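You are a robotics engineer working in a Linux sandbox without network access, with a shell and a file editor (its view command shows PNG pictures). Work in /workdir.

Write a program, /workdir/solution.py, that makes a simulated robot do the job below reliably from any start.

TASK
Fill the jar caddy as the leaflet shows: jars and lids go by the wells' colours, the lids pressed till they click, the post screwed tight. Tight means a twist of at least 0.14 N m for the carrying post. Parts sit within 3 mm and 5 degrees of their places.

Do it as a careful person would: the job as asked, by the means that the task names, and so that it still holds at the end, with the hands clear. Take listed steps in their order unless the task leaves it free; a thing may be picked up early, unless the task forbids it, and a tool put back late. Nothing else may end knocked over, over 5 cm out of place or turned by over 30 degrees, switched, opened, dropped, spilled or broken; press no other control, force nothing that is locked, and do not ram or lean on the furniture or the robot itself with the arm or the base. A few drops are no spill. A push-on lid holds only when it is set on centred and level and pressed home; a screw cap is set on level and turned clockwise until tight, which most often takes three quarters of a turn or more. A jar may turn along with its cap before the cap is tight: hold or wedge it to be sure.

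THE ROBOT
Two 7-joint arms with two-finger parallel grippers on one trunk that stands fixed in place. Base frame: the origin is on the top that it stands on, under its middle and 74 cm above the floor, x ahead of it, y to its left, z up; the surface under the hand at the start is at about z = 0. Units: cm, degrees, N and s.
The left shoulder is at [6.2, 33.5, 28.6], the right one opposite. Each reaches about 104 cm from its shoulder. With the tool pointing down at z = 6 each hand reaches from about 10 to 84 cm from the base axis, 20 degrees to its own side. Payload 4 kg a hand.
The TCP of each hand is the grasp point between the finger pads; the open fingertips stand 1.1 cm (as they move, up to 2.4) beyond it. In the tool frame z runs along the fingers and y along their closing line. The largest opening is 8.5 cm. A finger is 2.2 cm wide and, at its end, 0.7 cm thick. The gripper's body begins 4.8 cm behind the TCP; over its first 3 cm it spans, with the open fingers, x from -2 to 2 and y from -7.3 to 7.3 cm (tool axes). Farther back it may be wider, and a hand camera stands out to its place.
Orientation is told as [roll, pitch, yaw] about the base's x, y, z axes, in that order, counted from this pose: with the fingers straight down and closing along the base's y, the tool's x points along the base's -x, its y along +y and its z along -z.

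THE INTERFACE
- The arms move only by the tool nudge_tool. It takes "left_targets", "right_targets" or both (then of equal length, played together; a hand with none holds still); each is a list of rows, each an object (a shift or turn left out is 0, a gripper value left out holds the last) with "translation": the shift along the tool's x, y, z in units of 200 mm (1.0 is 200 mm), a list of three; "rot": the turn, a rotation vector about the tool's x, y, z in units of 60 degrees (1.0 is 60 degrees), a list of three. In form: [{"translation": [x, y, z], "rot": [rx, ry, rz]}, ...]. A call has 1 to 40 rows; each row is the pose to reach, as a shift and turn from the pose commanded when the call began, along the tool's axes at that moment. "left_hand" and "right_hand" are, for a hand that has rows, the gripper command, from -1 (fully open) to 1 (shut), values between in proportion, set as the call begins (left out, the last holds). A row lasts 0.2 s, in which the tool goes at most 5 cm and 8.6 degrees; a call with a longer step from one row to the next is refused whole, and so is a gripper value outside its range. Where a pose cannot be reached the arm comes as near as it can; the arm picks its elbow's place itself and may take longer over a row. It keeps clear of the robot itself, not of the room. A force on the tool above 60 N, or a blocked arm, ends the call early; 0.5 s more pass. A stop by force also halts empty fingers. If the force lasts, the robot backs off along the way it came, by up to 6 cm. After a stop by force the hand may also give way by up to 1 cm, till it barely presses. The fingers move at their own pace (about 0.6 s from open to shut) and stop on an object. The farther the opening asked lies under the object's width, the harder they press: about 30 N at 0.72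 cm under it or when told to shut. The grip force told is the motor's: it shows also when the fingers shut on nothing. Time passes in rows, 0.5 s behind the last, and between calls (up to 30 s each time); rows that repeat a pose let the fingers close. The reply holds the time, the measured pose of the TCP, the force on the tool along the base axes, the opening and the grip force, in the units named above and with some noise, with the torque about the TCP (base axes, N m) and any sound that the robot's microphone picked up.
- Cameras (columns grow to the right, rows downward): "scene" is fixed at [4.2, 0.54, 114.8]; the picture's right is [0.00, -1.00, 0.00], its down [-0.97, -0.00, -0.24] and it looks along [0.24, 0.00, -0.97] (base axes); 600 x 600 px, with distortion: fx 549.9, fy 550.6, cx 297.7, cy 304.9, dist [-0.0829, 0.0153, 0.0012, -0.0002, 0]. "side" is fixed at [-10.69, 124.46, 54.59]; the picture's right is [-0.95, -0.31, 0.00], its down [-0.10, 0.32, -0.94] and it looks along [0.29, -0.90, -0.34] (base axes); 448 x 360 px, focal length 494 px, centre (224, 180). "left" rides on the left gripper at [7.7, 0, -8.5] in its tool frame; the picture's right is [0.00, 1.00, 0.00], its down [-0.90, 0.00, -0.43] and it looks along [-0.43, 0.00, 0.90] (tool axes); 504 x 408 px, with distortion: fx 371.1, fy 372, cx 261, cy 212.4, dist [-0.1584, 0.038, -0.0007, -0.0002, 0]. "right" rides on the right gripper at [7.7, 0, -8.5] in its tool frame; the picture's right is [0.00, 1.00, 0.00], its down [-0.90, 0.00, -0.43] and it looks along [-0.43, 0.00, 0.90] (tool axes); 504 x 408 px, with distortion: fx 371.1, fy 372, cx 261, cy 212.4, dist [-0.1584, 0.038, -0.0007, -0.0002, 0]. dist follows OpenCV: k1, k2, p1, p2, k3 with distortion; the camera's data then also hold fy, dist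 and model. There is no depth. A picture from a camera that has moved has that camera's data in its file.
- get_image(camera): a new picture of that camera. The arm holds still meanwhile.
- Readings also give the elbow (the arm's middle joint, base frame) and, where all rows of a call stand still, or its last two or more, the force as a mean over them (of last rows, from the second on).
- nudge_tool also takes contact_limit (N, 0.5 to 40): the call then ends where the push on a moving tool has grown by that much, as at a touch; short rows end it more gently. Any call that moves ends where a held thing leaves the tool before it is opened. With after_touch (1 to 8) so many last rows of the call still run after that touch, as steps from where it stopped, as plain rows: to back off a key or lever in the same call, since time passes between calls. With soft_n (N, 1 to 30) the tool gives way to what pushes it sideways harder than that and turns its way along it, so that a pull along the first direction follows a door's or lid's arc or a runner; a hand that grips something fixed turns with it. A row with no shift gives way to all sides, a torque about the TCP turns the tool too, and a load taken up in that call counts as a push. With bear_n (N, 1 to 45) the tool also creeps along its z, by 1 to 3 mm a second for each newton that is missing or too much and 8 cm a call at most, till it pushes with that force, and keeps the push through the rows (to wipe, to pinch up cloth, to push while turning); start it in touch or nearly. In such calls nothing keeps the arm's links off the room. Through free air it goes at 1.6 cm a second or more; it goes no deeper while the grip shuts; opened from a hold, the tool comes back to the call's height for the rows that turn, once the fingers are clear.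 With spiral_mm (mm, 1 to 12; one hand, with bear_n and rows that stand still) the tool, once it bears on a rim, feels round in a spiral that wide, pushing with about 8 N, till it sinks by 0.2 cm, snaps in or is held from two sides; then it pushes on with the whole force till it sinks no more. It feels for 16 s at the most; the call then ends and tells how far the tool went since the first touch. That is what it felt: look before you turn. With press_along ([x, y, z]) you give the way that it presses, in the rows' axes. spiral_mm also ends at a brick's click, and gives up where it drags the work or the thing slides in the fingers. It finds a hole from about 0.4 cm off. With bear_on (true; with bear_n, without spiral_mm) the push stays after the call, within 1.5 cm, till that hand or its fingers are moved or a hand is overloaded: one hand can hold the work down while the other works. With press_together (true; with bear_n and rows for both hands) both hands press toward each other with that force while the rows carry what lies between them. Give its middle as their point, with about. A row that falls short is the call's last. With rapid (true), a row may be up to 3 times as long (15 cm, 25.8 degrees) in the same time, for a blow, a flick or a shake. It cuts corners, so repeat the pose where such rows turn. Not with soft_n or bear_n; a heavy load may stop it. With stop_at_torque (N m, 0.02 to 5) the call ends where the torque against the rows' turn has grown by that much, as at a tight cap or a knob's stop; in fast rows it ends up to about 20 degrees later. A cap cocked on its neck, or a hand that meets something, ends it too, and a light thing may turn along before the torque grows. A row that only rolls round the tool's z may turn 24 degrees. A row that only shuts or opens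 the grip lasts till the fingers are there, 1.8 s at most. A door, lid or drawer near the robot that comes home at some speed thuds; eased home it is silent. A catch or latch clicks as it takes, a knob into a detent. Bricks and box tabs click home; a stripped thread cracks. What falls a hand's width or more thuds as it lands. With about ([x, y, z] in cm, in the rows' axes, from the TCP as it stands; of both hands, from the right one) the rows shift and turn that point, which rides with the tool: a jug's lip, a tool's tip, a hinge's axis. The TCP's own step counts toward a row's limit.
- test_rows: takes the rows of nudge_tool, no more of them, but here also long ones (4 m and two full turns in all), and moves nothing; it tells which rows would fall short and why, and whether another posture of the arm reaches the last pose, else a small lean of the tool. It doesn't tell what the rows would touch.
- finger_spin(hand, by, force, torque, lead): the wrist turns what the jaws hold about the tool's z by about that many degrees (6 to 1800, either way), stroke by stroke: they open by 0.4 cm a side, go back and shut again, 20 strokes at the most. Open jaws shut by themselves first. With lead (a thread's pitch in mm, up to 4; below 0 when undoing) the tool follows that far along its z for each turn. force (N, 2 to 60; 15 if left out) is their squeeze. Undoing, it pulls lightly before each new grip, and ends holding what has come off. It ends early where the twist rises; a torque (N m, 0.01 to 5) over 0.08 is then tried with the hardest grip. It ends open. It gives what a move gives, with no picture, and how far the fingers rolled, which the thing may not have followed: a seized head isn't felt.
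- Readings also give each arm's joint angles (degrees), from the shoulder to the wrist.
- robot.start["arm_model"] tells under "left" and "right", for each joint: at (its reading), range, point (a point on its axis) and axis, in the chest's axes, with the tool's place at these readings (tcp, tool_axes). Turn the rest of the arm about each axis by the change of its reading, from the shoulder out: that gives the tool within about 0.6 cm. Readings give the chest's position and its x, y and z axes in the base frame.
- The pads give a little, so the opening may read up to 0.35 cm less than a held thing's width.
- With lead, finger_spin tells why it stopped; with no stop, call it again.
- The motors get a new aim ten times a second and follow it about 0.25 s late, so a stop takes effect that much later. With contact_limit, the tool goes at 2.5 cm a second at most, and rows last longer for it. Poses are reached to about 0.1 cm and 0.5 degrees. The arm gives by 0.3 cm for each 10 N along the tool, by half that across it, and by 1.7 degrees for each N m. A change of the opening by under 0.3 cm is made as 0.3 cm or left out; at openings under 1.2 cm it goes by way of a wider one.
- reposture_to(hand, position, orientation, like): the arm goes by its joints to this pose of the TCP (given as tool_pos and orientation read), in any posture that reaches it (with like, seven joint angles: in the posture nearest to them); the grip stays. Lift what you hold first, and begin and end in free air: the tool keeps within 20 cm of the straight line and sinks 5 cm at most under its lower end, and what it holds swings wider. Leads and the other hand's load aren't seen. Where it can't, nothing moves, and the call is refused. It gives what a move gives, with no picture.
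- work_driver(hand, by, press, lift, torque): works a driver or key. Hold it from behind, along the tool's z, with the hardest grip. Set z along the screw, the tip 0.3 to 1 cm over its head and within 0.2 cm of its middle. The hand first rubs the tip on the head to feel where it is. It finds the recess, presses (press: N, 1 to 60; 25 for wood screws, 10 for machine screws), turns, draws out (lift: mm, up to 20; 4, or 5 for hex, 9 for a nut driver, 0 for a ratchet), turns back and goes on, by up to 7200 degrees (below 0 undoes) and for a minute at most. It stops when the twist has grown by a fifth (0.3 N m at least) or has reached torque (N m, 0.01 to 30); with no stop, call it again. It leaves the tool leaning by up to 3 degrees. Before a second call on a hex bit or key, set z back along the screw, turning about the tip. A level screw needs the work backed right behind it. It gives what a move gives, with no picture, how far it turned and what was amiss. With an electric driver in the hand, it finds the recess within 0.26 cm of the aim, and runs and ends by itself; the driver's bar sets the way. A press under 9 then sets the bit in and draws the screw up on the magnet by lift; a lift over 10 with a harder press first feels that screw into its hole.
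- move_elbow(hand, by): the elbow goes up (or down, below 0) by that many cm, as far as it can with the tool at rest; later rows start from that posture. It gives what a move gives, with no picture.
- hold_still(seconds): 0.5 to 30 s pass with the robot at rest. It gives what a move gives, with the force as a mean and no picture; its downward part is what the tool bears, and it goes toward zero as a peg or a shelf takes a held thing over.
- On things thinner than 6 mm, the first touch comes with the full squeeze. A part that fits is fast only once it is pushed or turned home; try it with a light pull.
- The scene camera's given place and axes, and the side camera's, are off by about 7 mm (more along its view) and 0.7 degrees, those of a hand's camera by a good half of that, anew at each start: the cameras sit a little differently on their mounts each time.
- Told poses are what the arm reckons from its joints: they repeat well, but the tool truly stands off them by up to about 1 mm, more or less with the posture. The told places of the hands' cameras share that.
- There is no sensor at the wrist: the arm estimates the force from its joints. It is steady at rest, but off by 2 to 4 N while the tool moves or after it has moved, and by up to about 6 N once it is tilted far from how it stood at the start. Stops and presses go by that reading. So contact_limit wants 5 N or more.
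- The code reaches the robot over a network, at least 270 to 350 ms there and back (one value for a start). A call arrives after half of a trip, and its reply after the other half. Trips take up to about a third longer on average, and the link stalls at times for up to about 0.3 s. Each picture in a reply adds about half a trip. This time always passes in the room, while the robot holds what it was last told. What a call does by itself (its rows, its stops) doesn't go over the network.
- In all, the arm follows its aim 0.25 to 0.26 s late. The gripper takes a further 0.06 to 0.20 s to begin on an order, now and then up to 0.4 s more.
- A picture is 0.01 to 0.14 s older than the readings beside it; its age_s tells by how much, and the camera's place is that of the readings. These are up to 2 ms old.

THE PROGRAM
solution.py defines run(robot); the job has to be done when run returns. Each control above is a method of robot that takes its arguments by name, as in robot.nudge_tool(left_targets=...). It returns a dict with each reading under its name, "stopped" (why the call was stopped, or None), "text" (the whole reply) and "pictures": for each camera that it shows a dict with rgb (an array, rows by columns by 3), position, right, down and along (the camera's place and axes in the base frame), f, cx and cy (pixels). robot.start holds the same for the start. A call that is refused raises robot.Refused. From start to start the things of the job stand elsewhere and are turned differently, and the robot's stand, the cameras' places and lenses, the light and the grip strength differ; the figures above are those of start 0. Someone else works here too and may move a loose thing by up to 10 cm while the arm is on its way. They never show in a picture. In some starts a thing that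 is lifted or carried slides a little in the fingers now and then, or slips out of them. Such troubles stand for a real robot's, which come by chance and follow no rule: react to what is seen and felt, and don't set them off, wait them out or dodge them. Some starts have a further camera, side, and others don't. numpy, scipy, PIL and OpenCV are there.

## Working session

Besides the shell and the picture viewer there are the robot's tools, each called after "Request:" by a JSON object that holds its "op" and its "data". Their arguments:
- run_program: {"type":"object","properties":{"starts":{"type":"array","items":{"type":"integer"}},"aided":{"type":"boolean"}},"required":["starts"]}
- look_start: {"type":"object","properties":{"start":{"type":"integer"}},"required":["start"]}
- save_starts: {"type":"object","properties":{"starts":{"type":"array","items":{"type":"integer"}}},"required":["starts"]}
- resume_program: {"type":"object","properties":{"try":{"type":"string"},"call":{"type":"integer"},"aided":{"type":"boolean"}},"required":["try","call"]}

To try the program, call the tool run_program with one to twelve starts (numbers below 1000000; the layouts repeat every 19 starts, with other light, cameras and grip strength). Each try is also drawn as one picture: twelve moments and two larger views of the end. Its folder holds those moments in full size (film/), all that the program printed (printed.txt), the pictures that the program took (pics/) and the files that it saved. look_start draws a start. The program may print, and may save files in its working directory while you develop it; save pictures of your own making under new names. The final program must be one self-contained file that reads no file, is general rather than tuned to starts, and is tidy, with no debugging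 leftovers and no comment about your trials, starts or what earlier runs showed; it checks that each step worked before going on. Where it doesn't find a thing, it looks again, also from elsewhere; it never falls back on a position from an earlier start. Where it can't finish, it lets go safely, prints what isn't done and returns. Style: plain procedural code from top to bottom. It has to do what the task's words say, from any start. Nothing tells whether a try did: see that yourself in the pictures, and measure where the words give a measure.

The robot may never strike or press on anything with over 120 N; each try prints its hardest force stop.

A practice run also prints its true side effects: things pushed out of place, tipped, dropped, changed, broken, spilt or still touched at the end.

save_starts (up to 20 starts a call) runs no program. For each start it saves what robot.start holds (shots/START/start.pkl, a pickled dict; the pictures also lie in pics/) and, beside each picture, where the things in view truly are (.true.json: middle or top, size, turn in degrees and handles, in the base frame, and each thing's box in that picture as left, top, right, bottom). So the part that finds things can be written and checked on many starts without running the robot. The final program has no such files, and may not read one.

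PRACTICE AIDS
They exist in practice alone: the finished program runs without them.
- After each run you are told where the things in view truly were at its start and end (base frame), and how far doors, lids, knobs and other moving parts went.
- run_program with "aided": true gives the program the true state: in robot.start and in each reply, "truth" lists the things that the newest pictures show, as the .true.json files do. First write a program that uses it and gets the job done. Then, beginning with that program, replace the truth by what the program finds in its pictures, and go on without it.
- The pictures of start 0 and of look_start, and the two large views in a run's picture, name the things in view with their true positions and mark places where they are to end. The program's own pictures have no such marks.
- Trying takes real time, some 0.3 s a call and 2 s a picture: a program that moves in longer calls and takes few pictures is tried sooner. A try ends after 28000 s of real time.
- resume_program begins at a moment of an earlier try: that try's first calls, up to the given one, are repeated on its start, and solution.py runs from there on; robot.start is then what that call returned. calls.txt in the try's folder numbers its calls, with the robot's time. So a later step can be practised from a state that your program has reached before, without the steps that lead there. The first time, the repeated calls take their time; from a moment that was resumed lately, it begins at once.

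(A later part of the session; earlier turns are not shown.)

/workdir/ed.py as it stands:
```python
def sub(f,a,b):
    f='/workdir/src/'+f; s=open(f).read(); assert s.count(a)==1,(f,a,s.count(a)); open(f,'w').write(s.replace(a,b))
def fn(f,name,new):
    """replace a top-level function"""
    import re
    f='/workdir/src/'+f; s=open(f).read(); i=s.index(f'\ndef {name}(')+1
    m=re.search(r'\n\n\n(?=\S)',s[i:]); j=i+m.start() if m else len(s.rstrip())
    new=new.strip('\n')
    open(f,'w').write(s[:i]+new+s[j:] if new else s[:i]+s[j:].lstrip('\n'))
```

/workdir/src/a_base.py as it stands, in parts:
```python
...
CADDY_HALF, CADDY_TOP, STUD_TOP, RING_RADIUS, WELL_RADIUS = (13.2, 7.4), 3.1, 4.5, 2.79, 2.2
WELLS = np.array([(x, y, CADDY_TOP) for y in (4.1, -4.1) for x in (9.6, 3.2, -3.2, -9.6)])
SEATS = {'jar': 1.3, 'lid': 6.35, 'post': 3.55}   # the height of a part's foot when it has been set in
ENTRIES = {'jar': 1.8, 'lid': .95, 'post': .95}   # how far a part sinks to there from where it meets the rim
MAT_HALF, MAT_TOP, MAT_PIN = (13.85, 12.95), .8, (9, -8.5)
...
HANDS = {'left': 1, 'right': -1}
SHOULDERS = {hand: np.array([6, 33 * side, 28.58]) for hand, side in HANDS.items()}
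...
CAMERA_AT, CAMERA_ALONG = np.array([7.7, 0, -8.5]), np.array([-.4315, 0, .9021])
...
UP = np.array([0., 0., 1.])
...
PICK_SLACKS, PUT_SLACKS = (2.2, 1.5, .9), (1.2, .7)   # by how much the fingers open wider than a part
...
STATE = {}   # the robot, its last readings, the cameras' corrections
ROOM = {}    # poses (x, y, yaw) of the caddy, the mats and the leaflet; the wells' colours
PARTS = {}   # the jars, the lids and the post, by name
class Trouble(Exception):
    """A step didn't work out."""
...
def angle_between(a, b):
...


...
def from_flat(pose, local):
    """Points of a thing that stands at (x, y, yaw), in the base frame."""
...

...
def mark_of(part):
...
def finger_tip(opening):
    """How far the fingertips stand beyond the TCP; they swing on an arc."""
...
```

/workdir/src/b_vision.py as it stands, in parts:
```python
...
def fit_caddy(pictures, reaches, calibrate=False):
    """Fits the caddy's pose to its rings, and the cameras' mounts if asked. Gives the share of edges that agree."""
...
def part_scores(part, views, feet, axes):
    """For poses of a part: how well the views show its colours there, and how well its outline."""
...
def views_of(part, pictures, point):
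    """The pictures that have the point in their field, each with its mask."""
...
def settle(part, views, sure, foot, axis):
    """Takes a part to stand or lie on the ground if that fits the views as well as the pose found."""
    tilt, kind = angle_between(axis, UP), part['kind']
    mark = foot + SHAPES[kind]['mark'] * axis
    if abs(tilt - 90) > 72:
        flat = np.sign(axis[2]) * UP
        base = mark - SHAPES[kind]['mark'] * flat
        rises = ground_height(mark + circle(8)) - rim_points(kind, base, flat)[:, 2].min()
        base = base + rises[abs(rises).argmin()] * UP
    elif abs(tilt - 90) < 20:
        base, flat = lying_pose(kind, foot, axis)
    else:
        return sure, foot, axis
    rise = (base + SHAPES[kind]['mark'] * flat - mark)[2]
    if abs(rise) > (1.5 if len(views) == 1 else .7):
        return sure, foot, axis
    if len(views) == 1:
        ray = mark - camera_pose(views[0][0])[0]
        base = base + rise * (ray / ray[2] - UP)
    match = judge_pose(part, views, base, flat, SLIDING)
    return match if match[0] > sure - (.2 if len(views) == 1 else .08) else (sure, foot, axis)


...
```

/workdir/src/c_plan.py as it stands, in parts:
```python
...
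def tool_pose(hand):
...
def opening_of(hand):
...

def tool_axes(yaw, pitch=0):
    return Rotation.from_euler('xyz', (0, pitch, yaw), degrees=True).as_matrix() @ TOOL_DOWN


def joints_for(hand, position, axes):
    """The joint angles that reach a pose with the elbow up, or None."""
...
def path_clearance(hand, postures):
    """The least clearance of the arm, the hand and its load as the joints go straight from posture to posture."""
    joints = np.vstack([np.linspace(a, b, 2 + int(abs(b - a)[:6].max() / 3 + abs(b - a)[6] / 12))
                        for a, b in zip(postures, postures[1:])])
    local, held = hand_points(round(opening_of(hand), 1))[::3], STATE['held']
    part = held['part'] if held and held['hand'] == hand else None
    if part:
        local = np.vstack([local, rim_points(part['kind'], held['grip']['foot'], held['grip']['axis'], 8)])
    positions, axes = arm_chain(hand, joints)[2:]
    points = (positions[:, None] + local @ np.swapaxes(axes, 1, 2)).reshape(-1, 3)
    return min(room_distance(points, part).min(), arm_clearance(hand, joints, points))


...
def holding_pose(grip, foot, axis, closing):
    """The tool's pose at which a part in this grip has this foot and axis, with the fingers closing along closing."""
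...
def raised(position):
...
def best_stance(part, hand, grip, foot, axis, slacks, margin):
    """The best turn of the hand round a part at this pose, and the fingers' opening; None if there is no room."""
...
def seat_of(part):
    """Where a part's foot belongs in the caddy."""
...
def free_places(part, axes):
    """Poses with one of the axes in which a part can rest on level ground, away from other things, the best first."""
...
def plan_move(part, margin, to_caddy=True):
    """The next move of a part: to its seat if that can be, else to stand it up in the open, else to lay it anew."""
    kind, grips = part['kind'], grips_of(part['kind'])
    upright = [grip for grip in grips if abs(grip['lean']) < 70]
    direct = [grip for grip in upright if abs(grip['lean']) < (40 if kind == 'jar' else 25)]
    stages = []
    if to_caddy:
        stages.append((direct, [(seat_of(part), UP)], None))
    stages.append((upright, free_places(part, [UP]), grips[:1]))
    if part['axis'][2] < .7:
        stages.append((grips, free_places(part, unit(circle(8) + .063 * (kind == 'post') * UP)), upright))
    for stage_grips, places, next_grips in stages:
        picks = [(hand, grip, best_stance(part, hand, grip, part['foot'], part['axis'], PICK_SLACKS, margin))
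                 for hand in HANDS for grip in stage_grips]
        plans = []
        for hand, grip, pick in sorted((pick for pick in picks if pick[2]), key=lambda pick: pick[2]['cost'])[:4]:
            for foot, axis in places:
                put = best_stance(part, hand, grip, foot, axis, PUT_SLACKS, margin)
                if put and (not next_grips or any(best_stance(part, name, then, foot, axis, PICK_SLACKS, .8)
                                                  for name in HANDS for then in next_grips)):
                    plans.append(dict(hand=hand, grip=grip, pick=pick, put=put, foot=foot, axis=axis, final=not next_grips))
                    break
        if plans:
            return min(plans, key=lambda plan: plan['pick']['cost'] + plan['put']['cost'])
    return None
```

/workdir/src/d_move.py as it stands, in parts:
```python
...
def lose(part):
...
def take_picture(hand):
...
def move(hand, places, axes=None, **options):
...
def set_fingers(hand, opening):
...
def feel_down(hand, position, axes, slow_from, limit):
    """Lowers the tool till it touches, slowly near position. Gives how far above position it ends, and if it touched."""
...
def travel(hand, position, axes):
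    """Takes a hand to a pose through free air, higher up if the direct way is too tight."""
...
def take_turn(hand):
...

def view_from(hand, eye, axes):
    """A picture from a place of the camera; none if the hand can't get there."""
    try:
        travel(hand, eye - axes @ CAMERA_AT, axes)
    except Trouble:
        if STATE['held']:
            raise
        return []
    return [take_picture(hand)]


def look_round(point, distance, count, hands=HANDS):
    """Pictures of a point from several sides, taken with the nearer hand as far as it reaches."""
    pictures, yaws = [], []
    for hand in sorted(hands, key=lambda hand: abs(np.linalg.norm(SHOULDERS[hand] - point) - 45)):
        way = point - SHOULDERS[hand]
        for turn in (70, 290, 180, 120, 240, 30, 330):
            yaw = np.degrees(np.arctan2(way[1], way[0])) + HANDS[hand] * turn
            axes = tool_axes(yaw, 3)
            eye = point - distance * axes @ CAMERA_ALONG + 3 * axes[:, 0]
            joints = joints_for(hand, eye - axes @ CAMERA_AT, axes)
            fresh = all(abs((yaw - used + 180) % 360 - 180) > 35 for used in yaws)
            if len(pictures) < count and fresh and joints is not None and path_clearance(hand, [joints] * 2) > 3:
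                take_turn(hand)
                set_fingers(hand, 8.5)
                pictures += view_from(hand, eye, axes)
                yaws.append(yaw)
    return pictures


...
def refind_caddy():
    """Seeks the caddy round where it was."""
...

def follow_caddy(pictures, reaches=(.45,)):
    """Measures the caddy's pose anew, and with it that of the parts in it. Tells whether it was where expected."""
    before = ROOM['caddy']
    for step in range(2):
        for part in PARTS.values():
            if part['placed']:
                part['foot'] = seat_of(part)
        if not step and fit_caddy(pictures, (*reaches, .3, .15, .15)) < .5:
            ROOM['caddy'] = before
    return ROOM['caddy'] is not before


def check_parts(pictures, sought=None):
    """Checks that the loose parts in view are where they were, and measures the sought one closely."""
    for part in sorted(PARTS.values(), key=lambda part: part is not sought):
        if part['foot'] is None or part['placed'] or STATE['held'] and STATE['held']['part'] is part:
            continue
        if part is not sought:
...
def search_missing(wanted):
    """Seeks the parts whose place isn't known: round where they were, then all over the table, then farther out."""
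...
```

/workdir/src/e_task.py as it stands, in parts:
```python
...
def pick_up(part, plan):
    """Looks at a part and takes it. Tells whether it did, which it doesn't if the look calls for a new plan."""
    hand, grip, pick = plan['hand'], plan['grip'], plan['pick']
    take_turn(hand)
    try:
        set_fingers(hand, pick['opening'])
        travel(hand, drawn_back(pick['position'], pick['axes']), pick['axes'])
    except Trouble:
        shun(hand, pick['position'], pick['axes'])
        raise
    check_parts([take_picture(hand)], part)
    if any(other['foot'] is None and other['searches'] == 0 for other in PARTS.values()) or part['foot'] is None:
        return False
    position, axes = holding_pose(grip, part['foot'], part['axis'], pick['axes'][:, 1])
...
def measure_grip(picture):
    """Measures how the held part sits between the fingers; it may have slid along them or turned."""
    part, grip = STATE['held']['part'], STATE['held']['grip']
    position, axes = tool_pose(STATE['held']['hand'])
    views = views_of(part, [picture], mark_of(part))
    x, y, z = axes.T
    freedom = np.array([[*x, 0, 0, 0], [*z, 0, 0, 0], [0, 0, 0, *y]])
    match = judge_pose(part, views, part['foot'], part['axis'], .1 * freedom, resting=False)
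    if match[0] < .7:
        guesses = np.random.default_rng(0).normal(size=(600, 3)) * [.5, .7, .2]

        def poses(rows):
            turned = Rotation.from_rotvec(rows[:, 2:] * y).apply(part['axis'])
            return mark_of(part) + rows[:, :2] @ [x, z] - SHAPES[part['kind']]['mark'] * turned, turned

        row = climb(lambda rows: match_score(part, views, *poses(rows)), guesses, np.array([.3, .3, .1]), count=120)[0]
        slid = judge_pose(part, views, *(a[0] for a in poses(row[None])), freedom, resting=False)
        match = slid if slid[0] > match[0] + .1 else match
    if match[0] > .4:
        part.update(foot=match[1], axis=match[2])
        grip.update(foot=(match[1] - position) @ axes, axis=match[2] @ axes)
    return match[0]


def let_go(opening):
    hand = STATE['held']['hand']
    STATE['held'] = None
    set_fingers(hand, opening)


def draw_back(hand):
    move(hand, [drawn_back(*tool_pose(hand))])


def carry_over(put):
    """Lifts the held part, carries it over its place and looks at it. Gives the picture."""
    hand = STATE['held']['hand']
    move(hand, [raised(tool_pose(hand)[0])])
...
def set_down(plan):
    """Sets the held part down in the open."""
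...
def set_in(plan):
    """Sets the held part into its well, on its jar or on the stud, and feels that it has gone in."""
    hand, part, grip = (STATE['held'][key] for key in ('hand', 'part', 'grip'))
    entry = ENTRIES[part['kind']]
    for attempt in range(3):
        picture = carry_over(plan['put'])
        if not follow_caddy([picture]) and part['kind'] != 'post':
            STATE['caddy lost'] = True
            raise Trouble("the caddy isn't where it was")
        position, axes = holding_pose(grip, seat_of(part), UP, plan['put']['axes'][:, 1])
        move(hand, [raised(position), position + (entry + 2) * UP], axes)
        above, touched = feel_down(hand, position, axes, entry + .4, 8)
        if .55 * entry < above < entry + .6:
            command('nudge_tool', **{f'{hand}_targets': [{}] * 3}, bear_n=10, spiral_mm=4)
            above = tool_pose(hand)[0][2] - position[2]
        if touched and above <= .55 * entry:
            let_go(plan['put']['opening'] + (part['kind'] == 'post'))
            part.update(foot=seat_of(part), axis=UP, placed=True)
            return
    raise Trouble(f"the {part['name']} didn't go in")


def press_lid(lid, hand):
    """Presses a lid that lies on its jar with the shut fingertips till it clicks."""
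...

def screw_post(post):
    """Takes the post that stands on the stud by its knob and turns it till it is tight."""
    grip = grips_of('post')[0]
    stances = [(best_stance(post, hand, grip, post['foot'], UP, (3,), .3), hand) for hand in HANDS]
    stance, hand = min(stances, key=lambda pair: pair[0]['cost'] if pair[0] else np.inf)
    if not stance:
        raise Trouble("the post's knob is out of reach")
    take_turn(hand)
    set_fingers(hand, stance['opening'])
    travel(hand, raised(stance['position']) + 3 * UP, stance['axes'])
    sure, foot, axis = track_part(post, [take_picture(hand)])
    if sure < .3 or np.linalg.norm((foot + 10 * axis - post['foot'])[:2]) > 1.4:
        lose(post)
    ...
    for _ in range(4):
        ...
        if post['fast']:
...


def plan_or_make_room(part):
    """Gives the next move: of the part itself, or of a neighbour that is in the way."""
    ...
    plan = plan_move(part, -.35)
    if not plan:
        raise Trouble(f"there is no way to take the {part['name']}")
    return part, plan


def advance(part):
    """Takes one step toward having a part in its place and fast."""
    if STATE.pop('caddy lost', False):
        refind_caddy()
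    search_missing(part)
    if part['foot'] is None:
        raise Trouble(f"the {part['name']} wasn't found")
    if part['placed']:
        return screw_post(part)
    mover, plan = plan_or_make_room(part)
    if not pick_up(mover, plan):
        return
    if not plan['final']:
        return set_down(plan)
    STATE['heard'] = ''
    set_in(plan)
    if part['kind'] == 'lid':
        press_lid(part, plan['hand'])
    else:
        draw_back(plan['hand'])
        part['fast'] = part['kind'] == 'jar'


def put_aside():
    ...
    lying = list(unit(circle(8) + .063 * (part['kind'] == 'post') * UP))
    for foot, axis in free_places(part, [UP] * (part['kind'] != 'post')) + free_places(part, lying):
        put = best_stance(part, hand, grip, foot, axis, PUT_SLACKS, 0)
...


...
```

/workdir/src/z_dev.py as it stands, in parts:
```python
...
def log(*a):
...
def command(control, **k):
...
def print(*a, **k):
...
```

```bash
cd /workdir && python - <<'E'
from ed import *
sub('b_vision.py',"""    return match if match[0] > sure - (.2 if len(views) == 1 else .08) else (sure, foot, axis)""",
"""    leeway = .3 if angle_between(axis, flat) < 6 else .15 if len(views) == 1 else .03
    return match if match[0] > sure - leeway else (sure, foot, axis)""")
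fn('d_move.py','look_round','''
def look_round(point, distance, count):
    """Pictures of a point from several sides, taken with the nearer hand as far as it reaches."""
    pictures, yaws = [], []
    for hand in sorted(HANDS, key=lambda hand: abs(np.linalg.norm(SHOULDERS[hand] - point) - 45) + 99 * holds(hand)):
        way = point - SHOULDERS[hand]
        for turn in (70, 290, 180, 120, 240, 30, 330):
            yaw = np.degrees(np.arctan2(way[1], way[0])) + HANDS[hand] * turn
            axes = tool_axes(yaw, 3)
            eye = point - distance * axes @ CAMERA_ALONG + 3 * axes[:, 0]
            joints = joints_for(hand, eye - axes @ CAMERA_AT, axes)
            fresh = all(abs((yaw - used + 180) % 360 - 180) > 35 for used in yaws)
            if len(pictures) < count and fresh and joints is not None:
                take_turn(hand)
                if path_clearance(hand, [joints] * 2) > 3:
                    pictures += view_from(hand, eye, axes)
                    yaws.append(yaw)
    return pictures
''')
fn('d_move.py','view_from','''
def view_from(hand, eye, axes):
    """A picture from a place of the camera; none if the hand can't get there."""
    if not holds(hand) and opening_of(hand) < 8:
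        set_fingers(hand, 8.5)
    held = STATE['held']
    try:
        travel(hand, eye - axes @ CAMERA_AT, axes)
    except Trouble:
        if STATE['held'] is not held:
            raise
        return []
    return [take_picture(hand)]
''')
sub('d_move.py',"""    take_turn(hand)
    set_fingers(hand, 8.5)
    side = HANDS[hand]""","""    take_turn(hand)
    side = HANDS[hand]""")
sub('c_plan.py',"def tool_axes(yaw, pitch=0):",'''def holds(hand):
    return bool(STATE['held']) and STATE['held']['hand'] == hand


def tool_axes(yaw, pitch=0):''')
sub('c_plan.py',"part = held['part'] if held and held['hand'] == hand else None","part = held['part'] if holds(hand) else None")
fn('d_move.py','follow_caddy','''
def follow_caddy(pictures, reaches=(.45,)):
    """Measures the caddy's pose anew, and with it that of the parts in it. Tells whether it was where expected."""
    before = ROOM['caddy']
    seat_placed_parts()
    found = fit_caddy(pictures, (*reaches, .3, .15, .15)) > .5
    if not found:
        ROOM['caddy'] = before
    seat_placed_parts()
    return found


def seat_placed_parts():
    for part in PARTS.values():
        if part['placed']:
            part['foot'] = seat_of(part)
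''')
sub('e_task.py',"""        grip.update(foot=(match[1] - position) @ axes, axis=match[2] @ axes)
    return match[0]
""","""        grip.update(foot=(match[1] - position) @ axes, axis=match[2] @ axes)
    return match[0]


def check_colour(picture):
    \"\"\"Makes sure, seen from close by, that the held part isn't another one of its kind.\"\"\"
    part = STATE['held']['part']
    views = views_of(part, [picture], mark_of(part))
    likeness = {other['name']: part_scores(other, views, part['foot'][None], part['axis'][None])[0, 0]
                for other in PARTS.values() if other['kind'] == part['kind'] and not other['placed']}
    best = PARTS[max(likeness, key=likeness.get)]
    if likeness[best['name']] > max(.35, 2 * likeness[part['name']]):
        for key in ('foot', 'axis', 'last'):
            best[key], part[key] = part[key], best[key]
        STATE['held']['part'] = best
        raise Trouble(f"that was the {best['name']}, not the {part['name']}")
""")
fn('e_task.py','set_in','''
def set_in(put):
    """Sets the held part into its well, on its jar or on the stud, and feels that it has gone in."""
    hand, part, grip = (STATE['held'][key] for key in ('hand', 'part', 'grip'))
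    entry = ENTRIES[part['kind']]
    for _ in range(4):
        picture = carry_over(put)
        check_colour(picture)
        if not follow_caddy([picture]):
            refind_caddy()
            take_turn(hand)
            put = best_stance(part, hand, grip, seat_of(part), UP, PUT_SLACKS, .2)
            if not put:
                break
            continue
        position, axes = holding_pose(grip, seat_of(part), UP, put['axes'][:, 1])
        move(hand, [raised(position), position + (entry + 2) * UP], axes)
        above, touched = feel_down(hand, position, axes, entry + .4, 8)
        if .55 * entry < above < entry + .6:
            command('nudge_tool', **{f'{hand}_targets': [{}] * 3}, bear_n=10, spiral_mm=4)
            above = tool_pose(hand)[0][2] - position[2]
        if touched and above <= .55 * entry:
            return put
    raise Trouble(f"the {part['name']} didn't go in")
''')
fn('e_task.py','screw_post','''
def screw_post(post, hand):
    """Turns the post, held on the stud by its knob, till it is tight, and feels that it has gone all the way down."""
    for _ in range(4):
        reply = command('finger_spin', hand=hand, by=1800, force=20, torque=.25, lead=1.25)
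        if 'torque asked' in str(reply['stopped']):
            break
    else:
        command('finger_spin', hand=hand, by=-1800, force=20, lead=-1.25)
        set_fingers(hand, 0)
        raise Trouble("the post didn't get tight")
    let_go(6)
    post.update(foot=seat_of(post), axis=UP, placed=True, fast=True)
    axes = tool_pose(hand)[1]
    top = from_flat(ROOM['caddy'], (0, 0, CADDY_TOP + 11.15 + finger_tip(0)))[0]
    move(hand, [top + 1.5 * UP])
    set_fingers(hand, 0)
    feel_down(hand, top, axes, .9, 6)
    draw_back(hand)
''')
fn('e_task.py','advance','''
def advance(part):
    """Takes one step toward having a part in its place and fast."""
    search_missing(part)
    if part['foot'] is None:
        raise Trouble(f"the {part['name']} wasn't found")
    mover, plan = plan_or_make_room(part)
    if not pick_up(mover, plan):
        return
    if not plan['final']:
        return set_down(plan)
    STATE['heard'] = ''
    put = set_in(plan['put'])
    if part['kind'] == 'post':
        return screw_post(part, plan['hand'])
    let_go(put['opening'])
    part.update(foot=seat_of(part), axis=UP, placed=True)
    if part['kind'] == 'lid':
        return press_lid(part, plan['hand'])
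    draw_back(plan['hand'])
    part['fast'] = True
''')
sub('e_task.py',"""    if not plan:
        raise Trouble(f"there is no way""","""    if not plan:
        lose(part)
        raise Trouble(f"there is no way""")
sub('e_task.py',"free_places(part, [UP] * (part['kind'] != 'post'))","free_places(part, [UP])")
sub('a_base.py',"'post': 3.55}","'post': 3.6}")
sub('a_base.py',"'post': .95}","'post': .9}")
E
python build.py z_dev.py; export OMP_NUM_THREADS=1 OPENBLAS_NUM_THREADS=1; time python t9.py
```

```text
38 [yellow jar l50 U 1.4/6.4 6.9] [purple jar r-12 F 3.0/6.4 1.1] [blue lid l-22 F 1.1/6.7 1.7] [post r90 L 1.2/3.4 2.6] [post r-55 U 1.5/3.4 1.1] [post r0 F 13.3/5.6 4.1] 14s
20 [teal jar l-50 U 1.4/6.4 1.4] [red lid l12 F 1.3/6.7 2.0] [green lid l-12 F 1.9/6.7 1.9] [post r-55 U 0.7/3.4 1.1] [post r0 F 8.9/5.6 4.1] 11s
21 [blue lid l12 F 1.4/6.7 1.7] [post r-90 L 1.3/3.4 2.4] [post l-45 U 1.0/3.4 3.2] [post r0 F 10.1/5.6 4.1] 10s
22 [orange jar l62 U 1.6/6.4 5.2] [purple jar r12 F 1.2/6.4 1.1] [red lid l0 F 1.4/6.7 2.0] [green lid l22 F 1.0/6.7 1.7] [blue lid l-12 F 1.1/6.7 2.1] [post r-55 U 1.4/3.4 5.5] [post r0 F 10.9/5.6 4.1] 8s
23 [orange jar r0 F 1.2/6.4 1.2] [red lid l22 F 1.1/6.7 2.0] [green lid r-34 U 1.0/6.7 1.1] [post r-55 U 0.5/2.7 2.9] [post r0 F 10.0/5.6 4.1] 8s
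24 [red lid l12 F 1.1/6.7 1.5] [green lid l-22 F 1.1/6.7 1.7] [post r90 L 1.1/5.6 2.5] [post r-55 U 1.5/3.4 1.8] [post r0 F 13.2/5.6 4.1] 9s
25 [orange jar r0 F 6.7/6.4 1.2] [purple jar r-22 F 1.5/6.4 1.2] [red lid l12 F 1.1/6.7 2.1] [post r-90 L 0.9/3.4 2.4] [post r-55 U 1.5/3.4 4.6] [post r0 F 10.7/5.6 4.1] 8s
26 [green lid l-22 F 1.1/6.7 1.9] [blue lid l12 F 1.1/6.7 1.7] [post l-55 U 0.7/3.4 0.7] [post r0 F 9.4/5.6 4.1] 9s
27 [orange jar r12 F 3.7/6.4 1.4] [black jar l90 L 0.0/5.1 2.7] [black jar l62 U 0.6/6.4 4.2] [green lid l-22 F 1.1/6.7 2.1] [post r90 L 2.1/3.4 2.4] [post r-45 U 1.0/3.4 2.1] [post r0 F 11.8/5.6 4.1] 15s
28 [yellow jar r-90 L 0.6/6.4 2.7] [yellow jar r62 U 1.5/6.4 1.1] [orange jar r90 L 2.2/6.4 2.7] [orange jar l62 U 1.5/6.4 4.5] [black jar r0 F 2.2/6.4 1.1] [purple jar r12 F 3.0/6.4 1.1] [red lid l22 F 1.1/6.7 2.1] [post r-55 U 0.6/3.4 1.7] [post r0 F 7.4/5.6 4.1] 10s
48 [purple jar l-22 U 2.0/6.4 3.3] [yellow jar l-130 L 0.5/5.7 0.9] [yellow jar l62 U 1.4/6.4 5.4] [red lid l-12 F 1.2/6.7 1.5] [blue lid l22 F 1.0/6.7 1.1] [post r90 L 1.8/5.6 2.5] [post r-55 U 1.4/3.4 6.3] [post r0 F 13.6/5.6 4.1] 15s
30 [orange jar r12 F 1.2/6.4 1.4] [red lid l0 F 1.1/6.7 2.3] [blue lid l12 F 0.1/6.7 1.2] [post r0 F 6.7/5.6 4.1] 16s
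31 [black jar l90 L 2.2/6.4 2.6] [black jar l-50 U 1.3/6.4 1.5] [red lid l0 F 1.3/6.7 1.4] [green lid l-22 F 1.2/6.7 1.1] [post r-55 U 0.6/3.4 2.8] [post r0 F 12.1/5.6 4.1] 15s
32 [red jar r0 F 3.9/6.4 1.2] [orange jar r0 F 4.8/6.4 1.2] [purple jar l-130 L 1.4/6.4 1.4] [purple jar l62 U 1.5/6.4 0.7] [red lid l22 F 1.1/6.7 2.0] [post r-90 L 1.5/3.4 2.6] [post r-55 U 1.5/3.4 8.5] [post r0 F 9.8/5.6 4.1] 12s
33 [red lid l0 F 1.3/6.7 2.0] [green lid l0 F 1.3/6.7 2.0] [black lid l0 F 1.3/6.7 1.7] [purple lid l0 F 1.3/6.7 2.1] [post r-55 U 1.4/3.4 2.4] [post r0 F 10.4/5.6 4.1] 6s
34 [red jar r0 F 1.1/6.4 1.2] [yellow jar r0 F 3.8/6.4 1.1] [orange jar r-90 L 1.6/6.4 2.7] [orange jar l62 U 1.5/6.4 5.7] [purple jar r-22 F 1.3/6.4 1.2] [blue lid r-34 U 1.1/6.7 1.1] [post r-90 L 1.2/3.4 2.6] [post r-55 U 1.5/3.4 8.0] [post r0 F 8.0/5.6 4.1] 16s
35 [red jar r0 F 4.8/6.4 1.2] [yellow jar r-12 F 1.7/6.4 1.4] [orange jar r0 F 1.4/6.4 1.2] [red lid l-12 F 1.5/6.7 1.5] [post r-55 U 1.4/3.4 2.2] [post r0 F 8.6/5.6 4.1] 6s
36 [orange jar r-22 F 4.5/6.4 1.2] [red lid l0 F 1.4/6.7 2.0] [blue lid l0 F 1.1/6.7 1.7] [post r90 L 2.5/5.6 2.5] [post r-55 U 1.4/3.4 7.1] [post r0 F 10.8/5.6 4.1] 9s
37 [red lid l0 F 1.4/6.7 1.4] [blue lid l-22 F 0.6/6.7 1.7] [post r-90 L 0.9/3.4 2.4] [post r-55 U 1.4/3.4 2.0] [post r0 F 15.5/5.6 4.1] 10s
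real	1m47.069s
user	3m26.534s
sys	0m0.103s
```

Request:
{"op": "run_program", "data": {"starts": [1,2,3,4,5,6], "aided": true}}

```text
start 1: the program ran to its end; ended at 2027 s after 709 calls; force stops 0; side effects: none; picture: runs/015_start1/film.png
truly, at the start (base frame, cm): jar caddy middle [40.1, 5.7, 2.3], turned 89.0 degrees; caper jar middle [38.1, 55.6, 2.1], turned 179.0 degrees; pistachio jar middle [46.1, 36.8, 3.8], turned -91.0 degrees; lemon zest jar middle [24.4, 46.0, 3.8], turned -170.0 degrees; chilli jar middle [34.7, 24.2, 3.8], turned 94.0 degrees; garlic jar middle [26.3, 34.1, 3.8], turned -81.0 degrees; pepper jar middle [47.7, 25.3, 3.8], turned -77.0 degrees; salt jar middle [34.5, 36.2, 3.8], turned 106.0 degrees; cumin jar middle [24.5, 26.4, 3.8], turned -138.0 degrees; teal lid middle [32.6, -34.6, 1.6], turned 87.0 degrees; green lid middle [13.4, -22.9, 0.8], turned -17.0 degrees; yellow lid middle [46.5, -20.5, 1.6], turned 46.0 degrees; red lid middle [22.4, -15.0, 1.4], turned -58.0 degrees; purple lid middle [47.1, -12.5, 1.6], turned -146.0 degrees; black lid middle [38.5, -14.4, 1.6], turned 23.0 degrees; blue lid middle [28.0, -22.2, 1.6], turned 90.0 degrees
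truly, at the end (base frame, cm): 
the blue lid slipped out
the blue lid didn't go in
the blue lid didn't go in
the blue lid didn't go in
the blue lid didn't go in
the blue lid didn't go in
the blue lid didn't go in
the blue lid didn't go in
Not done: blue lid

start 2: the program ran to its end; ended at 2363 s after 811 calls; force stops 0; side effects: none; picture: runs/015_start2/film.png
truly, at the start (base frame, cm): jar caddy middle [36.5, 7.5, 2.3], turned -90.0 degrees; caper jar middle [40.3, 49.0, 3.8], turned 92.0 degrees; pistachio jar middle [47.9, 38.6, 3.8], turned 56.0 degrees; lemon zest jar middle [26.3, 48.6, 3.8], turned -58.0 degrees; chilli jar middle [33.7, 23.0, 3.6], turned -89.0 degrees; garlic jar middle [19.6, 37.8, 3.0], turned 95.0 degrees; pepper jar middle [47.7, 25.5, 3.8], turned 121.0 degrees; salt jar middle [39.5, 35.7, 3.8], turned 14.0 degrees; cumin jar middle [28.0, 28.7, 3.8], turned -90.0 degrees; teal lid middle [37.0, -30.7, 1.6], turned 90.0 degrees; green lid middle [28.0, -30.7, 1.6], turned 90.0 degrees; yellow lid middle [47.2, -20.4, 1.6], turned 163.0 degrees; red lid middle [27.0, -10.6, 1.6], turned -168.0 degrees; purple lid middle [46.0, -13.7, 1.6], turned 90.0 degrees; black lid middle [39.0, -14.0, 1.6], turned 160.0 degrees; blue lid middle [16.8, -19.5, 0.8], turned 141.0 degrees
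truly, at the end (base frame, cm): jar caddy middle [36.0, 6.8, 2.3], turned -90.0 degrees; caper jar middle [40.1, 16.4, 4.3], turned 54.0 degrees; pistachio jar middle [40.1, 10.0, 4.3], turned -1.0 degrees; lemon zest jar middle [40.1, 3.6, 4.3], turned -161.0 degrees; chilli jar middle [40.2, -2.8, 4.3], turned -81.0 degrees; garlic jar middle [31.8, 16.4, 4.3], turned -11.0 degrees; pepper jar middle [31.9, 10.0, 4.3], turned 90.0 degrees; salt jar middle [32.0, 3.6, 4.3], turned -79.0 degrees; cumin jar middle [31.9, -2.8, 4.3], turned -163.0 degrees; teal lid middle [22.1, 7.6, 0.8], turned -150.0 degrees; green lid middle [40.1, 10.0, 7.1], turned -164.0 degrees; yellow lid middle [40.1, 3.6, 7.1], turned -177.0 degrees; red lid middle [40.2, -2.8, 7.1], turned -148.0 degrees; purple lid middle [31.8, 16.4, 7.1], turned 75.0 degrees; black lid middle [31.9, 10.0, 7.1], turned -170.0 degrees; blue lid middle [32.0, 3.6, 7.1], turned -165.0 degrees
the yellow jar slipped out
the fingers didn't get hold of the orange jar
the teal lid slipped out
the teal lid didn't go in
the teal lid didn't go in
the teal lid didn't go in
the teal lid didn't go in
the teal lid didn't go in
the teal lid didn't go in
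the teal lid didn't go in
Not done: teal lid

start 3: the program ran to its end; ended at 1164 s after 450 calls; force stops 0; side effects: none; picture: runs/015_start3/film.png
truly, at the start (base frame, cm): jar caddy middle [37.0, 3.2, 2.3], turned -99.0 degrees; caper jar middle [40.4, 41.2, 3.8], turned -111.0 degrees; pistachio jar middle [46.1, 33.2, 3.8], turned -91.0 degrees; lemon zest jar middle [25.9, 40.1, 3.8], turned 57.0 degrees; chilli jar middle [37.7, 23.2, 3.8], turned -93.0 degrees; garlic jar middle [12.5, 20.2, 3.0], turned 105.0 degrees; pepper jar middle [47.3, 23.5, 3.8], turned -10.0 degrees; salt jar middle [33.2, 33.2, 3.8], turned 117.0 degrees; cumin jar middle [21.1, 15.6, 2.1], turned 163.0 degrees; teal lid middle [32.7, -40.6, 1.5], turned -138.0 degrees; green lid middle [21.1, -39.1, 1.2], turned 20.0 degrees; yellow lid middle [47.4, -26.1, 1.6], turned -32.0 degrees; red lid middle [19.4, -16.4, 0.8], turned -87.0 degrees; purple lid middle [43.5, -17.2, 1.6], turned -75.0 degrees; black lid middle [36.1, -15.4, 1.6], turned -92.0 degrees; blue lid middle [21.2, -30.1, 1.2], turned -60.0 degrees
truly, at the end (base frame, cm): jar caddy middle [37.0, 3.2, 2.3], turned -99.0 degrees; caper jar middle [42.6, 12.0, 4.3], turned -156.0 degrees; pistachio jar middle [41.6, 5.8, 4.3], turned -137.0 degrees; lemon zest jar middle [40.6, -0.6, 4.3], turned 116.0 degrees; chilli jar middle [39.7, -6.9, 4.3], turned -138.0 degrees; garlic jar middle [34.5, 13.4, 4.3], turned 75.0 degrees; pepper jar middle [33.5, 7.0, 4.3], turned -57.0 degrees; salt jar middle [32.5, 0.7, 4.3], turned 58.0 degrees; cumin jar middle [31.6, -5.6, 4.3], turned 101.0 degrees; teal lid middle [42.6, 12.0, 7.1], turned -43.0 degrees; green lid middle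 [41.6, 5.8, 7.1], turned 85.0 degrees; yellow lid middle [40.6, -0.6, 7.1], turned -2.0 degrees; red lid middle [39.7, -6.9, 7.1], turned -72.0 degrees; purple lid middle [34.5, 13.4, 7.1], turned -45.0 degrees; black lid middle [33.5, 7.0, 7.1], turned -63.0 degrees; blue lid middle [32.5, 0.7, 7.1], turned 49.0 degrees
there is no way to take the orange jar
the fingers didn't get hold of the blue jar
The caddy is filled.

start 4: the program ran to its end; ended at 1352 s after 480 calls; force stops 0; side effects: none; picture: runs/015_start4/film.png
truly, at the start (base frame, cm): jar caddy middle [31.9, 2.5, 2.3], turned -75.0 degrees; caper jar middle [32.3, 38.1, 3.8], turned 94.0 degrees; pistachio jar middle [38.8, 30.9, 3.8], turned -162.0 degrees; lemon zest jar middle [22.9, 43.4, 3.8], turned 79.0 degrees; chilli jar middle [28.0, 21.4, 3.8], turned -83.0 degrees; garlic jar middle [4.1, 23.4, 3.0], turned -16.0 degrees; pepper jar middle [41.0, 23.7, 3.8], turned -90.0 degrees; salt jar middle [30.3, 30.8, 3.8], turned 23.0 degrees; cumin jar middle [18.7, 22.2, 3.8], turned 176.0 degrees; teal lid middle [31.9, -38.2, 1.6], turned 33.0 degrees; green lid middle [17.1, -39.1, 1.4], turned -44.0 degrees; yellow lid middle [40.9, -28.6, 1.6], turned 87.0 degrees; red lid middle [16.6, -22.0, 1.3], turned 11.0 degrees; purple lid middle [42.1, -18.8, 1.6], turned -108.0 degrees; black lid middle [33.3, -21.3, 1.6], turned -6.0 degrees; blue lid middle [22.9, -27.8, 1.6], turned 87.0 degrees
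truly, at the end (base frame, cm): jar caddy middle [31.9, 2.5, 2.3], turned -75.0 degrees; caper jar middle [33.4, 12.9, 4.3], turned 110.0 degrees; pistachio jar middle [35.1, 6.7, 4.3], turned 174.0 degrees; lemon zest jar middle [36.7, 0.5, 4.3], turned 139.0 degrees; chilli jar middle [38.4, -5.7, 4.3], turned 8.0 degrees; garlic jar middle [25.5, 10.9, 4.3], turned 60.0 degrees; pepper jar middle [27.1, 4.7, 4.3], turned -104.0 degrees; salt jar middle [28.8, -1.5, 4.3], turned -102.0 degrees; cumin jar middle [18.7, 22.2, 3.8], turned 176.0 degrees; teal lid middle [33.4, 12.9, 7.1], turned 92.0 degrees; green lid middle [35.1, 6.7, 7.1], turned 109.0 degrees; yellow lid middle [36.7, 0.5, 7.1], turned 132.0 degrees; red lid middle [38.4, -5.7, 7.1], turned -78.0 degrees; purple lid middle [25.5, 10.9, 7.1], turned -63.0 degrees; black lid middle [27.1, 4.7, 7.1], turned 24.0 degrees; blue lid middle [28.8, -1.5, 7.1], turned 178.0 degrees
there is no way to take the orange jar
there is no way to take the orange jar
there is no way to take the orange jar
there is no way to take the orange jar
the orange jar wasn't found
the orange jar wasn't found
the orange jar wasn't found
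the orange jar wasn't found
there is no free way
Not done: orange jar, orange lid

start 5: the program ran to its end; ended at 1033 s after 423 calls; force stops 0; side effects: none; picture: runs/015_start5/film.png
truly, at the start (base frame, cm): jar caddy middle [34.5, 4.4, 2.3], turned -14.0 degrees; caper jar middle [42.0, 41.7, 3.8], turned -108.0 degrees; pistachio jar middle [49.5, 36.1, 3.8], turned 172.0 degrees; lemon zest jar middle [24.4, 43.5, 3.8], turned -49.0 degrees; chilli jar middle [36.5, 21.9, 3.8], turned -94.0 degrees; garlic jar middle [28.1, 31.0, 3.8], turned -94.0 degrees; pepper jar middle [46.7, 28.1, 3.8], turned 131.0 degrees; salt jar middle [39.3, 34.5, 3.8], turned 174.0 degrees; cumin jar middle [23.6, 22.6, 3.8], turned -71.0 degrees; teal lid middle [34.8, -36.4, 1.6], turned 58.0 degrees; green lid middle [14.7, -27.9, 0.8], turned -35.0 degrees; yellow lid middle [49.0, -29.5, 1.6], turned -22.0 degrees; red lid middle [22.6, -20.4, 1.5], turned -147.0 degrees; purple lid middle [45.7, -15.4, 1.6], turned 56.0 degrees; black lid middle [32.8, -15.7, 1.6], turned -79.0 degrees; blue lid middle [28.0, -27.2, 1.6], turned 90.0 degrees
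truly, at the end (base frame, cm): jar caddy middle [34.6, 4.4, 2.3], turned -14.0 degrees; caper jar middle [26.2, 10.8, 4.3], turned -168.0 degrees; pistachio jar middle [32.4, 9.2, 4.3], turned 82.0 degrees; lemon zest jar middle [38.6, 7.7, 4.3], turned 161.0 degrees; chilli jar middle [44.9, 6.1, 4.3], turned -109.0 degrees; garlic jar middle [24.3, 2.8, 4.3], turned -80.0 degrees; pepper jar middle [30.5, 1.3, 4.3], turned 86.0 degrees; salt jar middle [36.7, -0.2, 4.3], turned 114.0 degrees; cumin jar middle [42.9, -1.8, 4.3], turned -26.0 degrees; teal lid middle [26.2, 10.8, 7.1], turned 148.0 degrees; green lid middle [32.4, 9.2, 7.1], turned -94.0 degrees; yellow lid middle [38.6, 7.7, 7.1], turned 37.0 degrees; red lid middle [44.9, 6.1, 7.1], turned -116.0 degrees; purple lid middle [24.3, 2.8, 7.1], turned 101.0 degrees; black lid middle [30.5, 1.3, 7.1], turned -64.0 degrees; blue lid middle [36.7, -0.2, 7.1], turned 75.0 degrees
the fingers didn't get hold of the green lid
The caddy is filled.

start 6: the program ran to its end; ended at 1166 s after 474 calls; force stops 0; side effects: none; picture: runs/015_start6/film.png
truly, at the start (base frame, cm): jar caddy middle [42.6, -2.4, 2.3], turned 80.0 degrees; caper jar middle [40.3, 37.8, 3.8], turned -55.0 degrees; pistachio jar middle [44.9, 25.6, 3.8], turned -36.0 degrees; lemon zest jar middle [27.9, 39.9, 3.8], turned 41.0 degrees; chilli jar middle [39.3, 18.5, 3.8], turned 0.0 degrees; garlic jar middle [15.2, 30.3, 3.0], turned -171.0 degrees; pepper jar middle [46.0, 18.7, 3.8], turned -90.0 degrees; salt jar middle [37.7, 29.1, 3.8], turned 5.0 degrees; cumin jar middle [23.4, 19.1, 3.8], turned -17.0 degrees; teal lid middle [35.7, -44.0, 1.6], turned 132.0 degrees; green lid middle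 [23.3, -42.9, 1.6], turned -165.0 degrees; yellow lid middle [46.0, -32.2, 1.6], turned 90.0 degrees; red lid middle [10.1, -20.1, 0.8], turned -32.0 degrees; purple lid middle [44.5, -25.4, 1.6], turned -179.0 degrees; black lid middle [37.6, -21.4, 1.6], turned 26.0 degrees; blue lid middle [26.2, -29.8, 1.6], turned -159.0 degrees
truly, at the end (base frame, cm): jar caddy middle [42.6, -2.4, 2.3], turned 80.0 degrees; caper jar middle [36.9, -11.1, 4.3], turned -116.0 degrees; pistachio jar middle [38.1, -4.8, 4.3], turned -83.0 degrees; lemon zest jar middle [39.3, 1.5, 4.3], turned 115.0 degrees; chilli jar middle [40.4, 7.7, 4.3], turned 46.0 degrees; garlic jar middle [45.0, -12.6, 4.3], turned 39.0 degrees; pepper jar middle [46.2, -6.3, 4.3], turned -106.0 degrees; salt jar middle [47.3, 0.0, 4.3], turned -24.0 degrees; cumin jar middle [48.5, 6.3, 4.3], turned -63.0 degrees; teal lid middle [36.9, -11.1, 7.1], turned -167.0 degrees; green lid middle [38.1, -4.8, 7.1], turned -14.0 degrees; yellow lid middle [39.3, 1.5, 7.1], turned 135.0 degrees; red lid middle [40.4, 7.7, 7.1], turned 28.0 degrees; purple lid middle [45.0, -12.6, 7.1], turned -149.0 degrees; black lid middle [46.2, -6.3, 7.1], turned 41.0 degrees; blue lid middle [47.3, 0.0, 7.1], turned -53.0 degrees
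the fingers didn't get hold of the green jar
the post slipped out
there is no free way
there is no way to take the post
the post wasn't found
the post wasn't found
the post wasn't found
the post wasn't found
the post wasn't found
Not done: post
```

```bash
cd /workdir; cat > lg.py <<'E'
import sys,re
# show the unusual lines of a log with a little context
for run in sys.argv[1:]:
    L=open(f'/workdir/runs/{run}/log.txt').read().split('\n'); keep=set()
    for i,l in enumerate(L):
        odd=any(w in l for w in ('PRINT','LOST','!!','spiral','Traceback','thud','finger_spin')) or ('find' in l and '[]' not in l)
        m=re.search(r'(track \w+( jar| lid)?|grip|caddy) ([\d.-]+)',l)
        if m and float(m.group(3))<.55: odd=True
        m=re.search(r'err \[([^\]]*)\]',l)
        if m and max(abs(float(v)) for v in m.group(1).split())>.25: odd=True
        m=re.search(r'feel ([\d.-]+)',l)
        if m and abs(float(m.group(1)))>.3: odd=True
        if odd: keep|={i}; keep|={max([j for j in range(i+1) if 'PLAN' in L[j]] or [0])}
    print('=====',run); last=None
    for i in sorted(keep):
        t=re.sub(r'\s+',' ',L[i]).replace('[ ','[').replace(' ]',']').replace('the commanded pose is now the measured one','')
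        print(t[:200])
E
python lg.py 015_start3 015_start5 015_start6 015_start4; tail -22 runs/015_start3/log.txt | cut -c1-220
```

```text
===== 015_start3
66 198.7 PLAN yellow jar left -22 final from [25.9 40.04 0.8] [0. 0. 1.] room 2.7/6.4 1.2
78 228.1 feel 1.60 True [0.9, -0.1, -0.3]
79 232.3 nudge_tool {'bear_n': 10, 'spiral_mm': 4} None stopped in row 3 (left hand): it sank and bears again, or is held from two sides;  [40.52, -0.42, 6.15] [-0.1, 1.5, -1.3] 
95 265.2 PLAN teal jar left 0 final from [40.39 41.2 0.8] [0. 0. 1.] room 2.7/6.4 1.2
109 294.7 LOST orange jar [31.56 -5.7 3.9]
109 294.7 PRINT there is no way to take the orange jar
116 327.7 find [('orange jar', array([22.05, 18.42, 2.1]))]
145 402.9 PLAN blue jar left 12 final from [33.2 33.14 0.8] [0. 0. 1.] room 7.5/6.4 1.3
153 419.1 PRINT the fingers didn't get hold of the blue jar
154 420.7 PLAN blue jar left 12 final from [33.2 33.13 0.8] [0. 0. 1.] room 7.5/6.4 1.3
157 423.9 track blue jar 0.00 [0. 0. 0.] err [2. 5.93 0.] tilt 0/0
157 423.9 LOST blue jar [33.2 33.13 4.2]
164 447.5 find [('blue jar', array([31.22, 27.12, 0.8]))]
206 534.8 PLAN red lid left 0 final from [19.4 -16.38 0.] [0. 0. 1.] room 1.1/6.7 2.0
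209 541.0 track black lid 0.44 [0.11 0.01 0.] err [0.13 -0.04 0.] tilt 0/0
209 541.0 LOST black lid [36.12 -15.45 1.6]
216 570.1 find [('black lid', array([36.15, -15.41, 0.8]))]
426 994.9 PLAN post right 0 final from [37. -20.95 0.8] [0. 0. 1.] room 8.2/5.6 4.1
443 1089.6 finger_spin {'hand': 'right', 'by': 1800, 'force': 20, 'torque': 0.25, 'lead': 1.25} None None [37.04, 3.16, 14.07] [-0.6, 0.5, -1.9] [-0.05, -0.08, -0.12] 920.0
444 1143.8 finger_spin {'hand': 'right', 'by': 1800, 'force': 20, 'torque': 0.25, 'lead': 1.25} None the twist at the wrist rose to the torque asked for [37.05, 3.2, 14.01] [1.2, -0.8, -3.0] [0.09, 0.
450 1163.6 PRINT The caddy is filled.
===== 015_start5
235 537.0 PLAN green lid right 0 final from [28.04 -7.96 0.] [0. 0. 1.] room 1.2/6.7 2.1
243 552.2 PRINT the fingers didn't get hold of the green lid
401 870.4 PLAN post right 0 final from [38.43 -21.44 0.8] [0. 0. 1.] room 13.2/5.6 4.1
416 960.8 finger_spin {'hand': 'right', 'by': 1800, 'force': 20, 'torque': 0.25, 'lead': 1.25} None None [34.55, 4.39, 14.03] [1.5, 0.1, -1.3] [-0.1, 0.17, 0.03] 950.0
417 1015.2 finger_spin {'hand': 'right', 'by': 1800, 'force': 20, 'torque': 0.25, 'lead': 1.25} None the twist at the wrist rose to the torque asked for [34.52, 4.39, 13.92] [-1.0, -0.9, -0.8] [-0.09,
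423 1032.9 PRINT The caddy is filled.
===== 015_start6
80 233.8 PLAN green jar left 0 final from [44.91 25.52 0.8] [0. 0. 1.] room 2.3/6.4 1.2
88 248.1 PRINT the fingers didn't get hold of the green jar
134 341.4 PLAN blue jar left 0 final from [37.72 29.02 0.8] [0. 0. 1.] room 7.2/6.4 1.2
146 363.9 feel 1.56 True [0.7, 0.5, -1.3]
147 373.3 nudge_tool {'bear_n': 10, 'spiral_mm': 4} None stopped in row 3 (left hand): it sank and bears again, or is held from two sides;  [47.08, -0.08, 5.94] [0.7, 0.8, -1.0] 
360 789.0 PLAN post right -90 to [40.55 -30.45 1.95] [0.71 0.71 0.06] from [51.86 -47.33 1.08] [-0.82 0.54 0.16] room 0.7/3.4 2.4
368 806.8 LOST post [43.44 -42.09 16.25]
368 806.8 !! nudge_tool the post slipped out stopped in row 5 (right hand): the held thing left the tool; 
368 806.8 PRINT the post slipped out
375 832.5 caddy 0.29 [-0.01 -0.14 -0.]
375 832.5 find [('post', None)]
410 931.8 find [('post', array([32.53, 61.88, 0.23]))]
410 931.8 PLAN post left 0 to [40. 21.51 0.8] [0. 0. 1.] from [32.53 61.88 0.23] [0.12 -0.04 0.99] room 22.3/5.6 9.9
414 971.4 track post 0.39 [0.35 -0.06 -0.] 
414 971.4 LOST post [33.78 61.5 10.14]
472 1127.6 find [('post', array([-10.16, -15.66, 0.91]))]
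472 1127.6 PLAN post right -45 to [25. -5.49 0.] [0. 0. 1.] from [-10.16 -15.66 0.91] [0.6 -0.08 0.8] room 2.3/3.4 2.4
473 1160.7 PRINT there is no free way
473 1160.7 LOST post [-4.21 -16.5 8.9]
473 1160.7 PRINT there is no way to take the post
473 1160.7 PRINT the post wasn't found
473 1160.7 PRINT the post wasn't found
473 1160.7 PRINT the post wasn't found
473 1160.7 PRINT the post wasn't found
473 1160.7 PRINT the post wasn't found
474 1165.4 PRINT Not done: post
===== 015_start4
94 274.2 PLAN teal jar left -12 final from [32.3 38.24 0.8] [0. 0. 1.] room 3.8/6.4 1.4
108 307.7 LOST orange jar [30.45 -7.69 3.9]
108 307.7 PRINT there is no way to take the orange jar
115 339.0 find [('orange jar', array([30.45, -7.73, 7.3]))]
115 339.0 LOST orange jar [30.45 -7.73 3.9]
115 339.0 PRINT there is no way to take the orange jar
150 441.5 find [('orange jar', array([30.75, -7.51, 7.44]))]
150 441.5 LOST orange jar [30.45 -7.7 4.06]
150 441.5 PRINT there is no way to take the orange jar
208 633.0 find [('orange jar', array([29.91, -7.69, 7.43]))]
208 633.0 LOST orange jar [30.32 -7.69 4.05]
208 633.0 PRINT there is no way to take the orange jar
208 633.0 PRINT the orange jar wasn't found
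208 633.0 PRINT the orange jar wasn't found
208 633.0 PRINT the orange jar wasn't found
208 633.0 PRINT the orange jar wasn't found
237 729.0 PLAN purple jar left -35 final from [4.12 23.5 0.] [0. 0. 1.] room 1.3/6.4 0.6
238 731.4 PRINT there is no free way
458 1187.0 PLAN post right 0 final from [39.96 -21.62 0.8] [0. 0. 1.] room 9.1/5.6 4.1
473 1279.4 finger_spin {'hand': 'right', 'by': 1800, 'force': 20, 'torque': 0.25, 'lead': 1.25} None None [31.92, 2.55, 14.06] [-0.4, -1.8, 0.2] [0.38, 0.13, 0.1] 950.0
474 1333.8 finger_spin {'hand': 'right', 'by': 1800, 'force': 20, 'torque': 0.25, 'lead': 1.25} None the twist at the wrist rose to the torque asked for [31.83, 2.59, 13.9] [-2.2, -2.0, 0.5] [0.35, -0
480 1352.1 PRINT Not done: orange jar, orange lid
387 911.0    nudge_tool {'bear_n': 45} snap None [33.64, 7.17, 10.24] [-5.2, -10.0, 45.0]  
391 915.5 PLAN purple lid right 0 final from [ 43.58 -17.17   0.8 ] [0. 0. 1.] room 1.3/6.7 1.7
394 920.5   track purple lid 0.84 [-0.05 -0.    0.  ] err [0.03 0.03 0.  ] tilt 0/0
401 932.8   grip 0.87 [-0.06  0.   -0.06] 0.6 w 4.52 err [0.01 0.03 0.05] tilt 1/0
401 932.8   caddy 0.80 [-0.03 -0.01 -0.03]
403 939.4   feel 0.07 True [-1.1, 0.4, 0.8]
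407 948.0   feel 0.09 True [-0.6, 0.1, 0.6]
408 950.4    nudge_tool {'bear_n': 45} snap None [34.62, 13.36, 10.23] [-8.7, -12.7, 45.7]  
412 954.6 PLAN post right -55 to [ 37.   -20.92   0.8 ] [0. 0. 1.] from [ 37.61 -40.12   1.9 ] [0.76 0.64 0.07] room 1.4/3.4 5.2
415 966.2   track post 1.02 [-0.55  0.62  0.  ] 
422 984.9   grip 0.85 [ 0.03 -0.   -0.02] 0.0 w 1.2 
424 991.2   feel 0.06 True [-1.6, 1.2, -3.8]
426 994.9 PLAN post right 0 final from [ 37.   -20.95   0.8 ] [0. 0. 1.] room 8.2/5.6 4.1
431 1003.3   track post 1.16 [0.07 0.11 0.  ] 
440 1018.0   grip 1.22 [-0.07  0.   -0.08] 0.0 w 3.48 
440 1018.0   caddy 0.89 [-0.02  0.01  0.03]
442 1024.2   feel 0.12 True [1.4, 0.3, -0.9]
443 1089.6    finger_spin {'hand': 'right', 'by': 1800, 'force': 20, 'torque': 0.25, 'lead': 1.25} None None [37.04, 3.16, 14.07] [-0.6, 0.5, -1.9] [-0.05, -0.08, -0.12] 920.0
444 1143.8    finger_spin {'hand': 'right', 'by': 1800, 'force': 20, 'torque': 0.25, 'lead': 1.25} None the twist at the wrist rose to the torque asked for [37.05, 3.2, 14.01] [1.2, -0.8, -3.0] [0.09, 0.2, -0.08] 492.0
448 1152.3   feel 0.09 True [-0.4, -0.6, -1.4]
450 1163.6 PRINT The caddy is filled.
450 1163.6 END cpu 80
```

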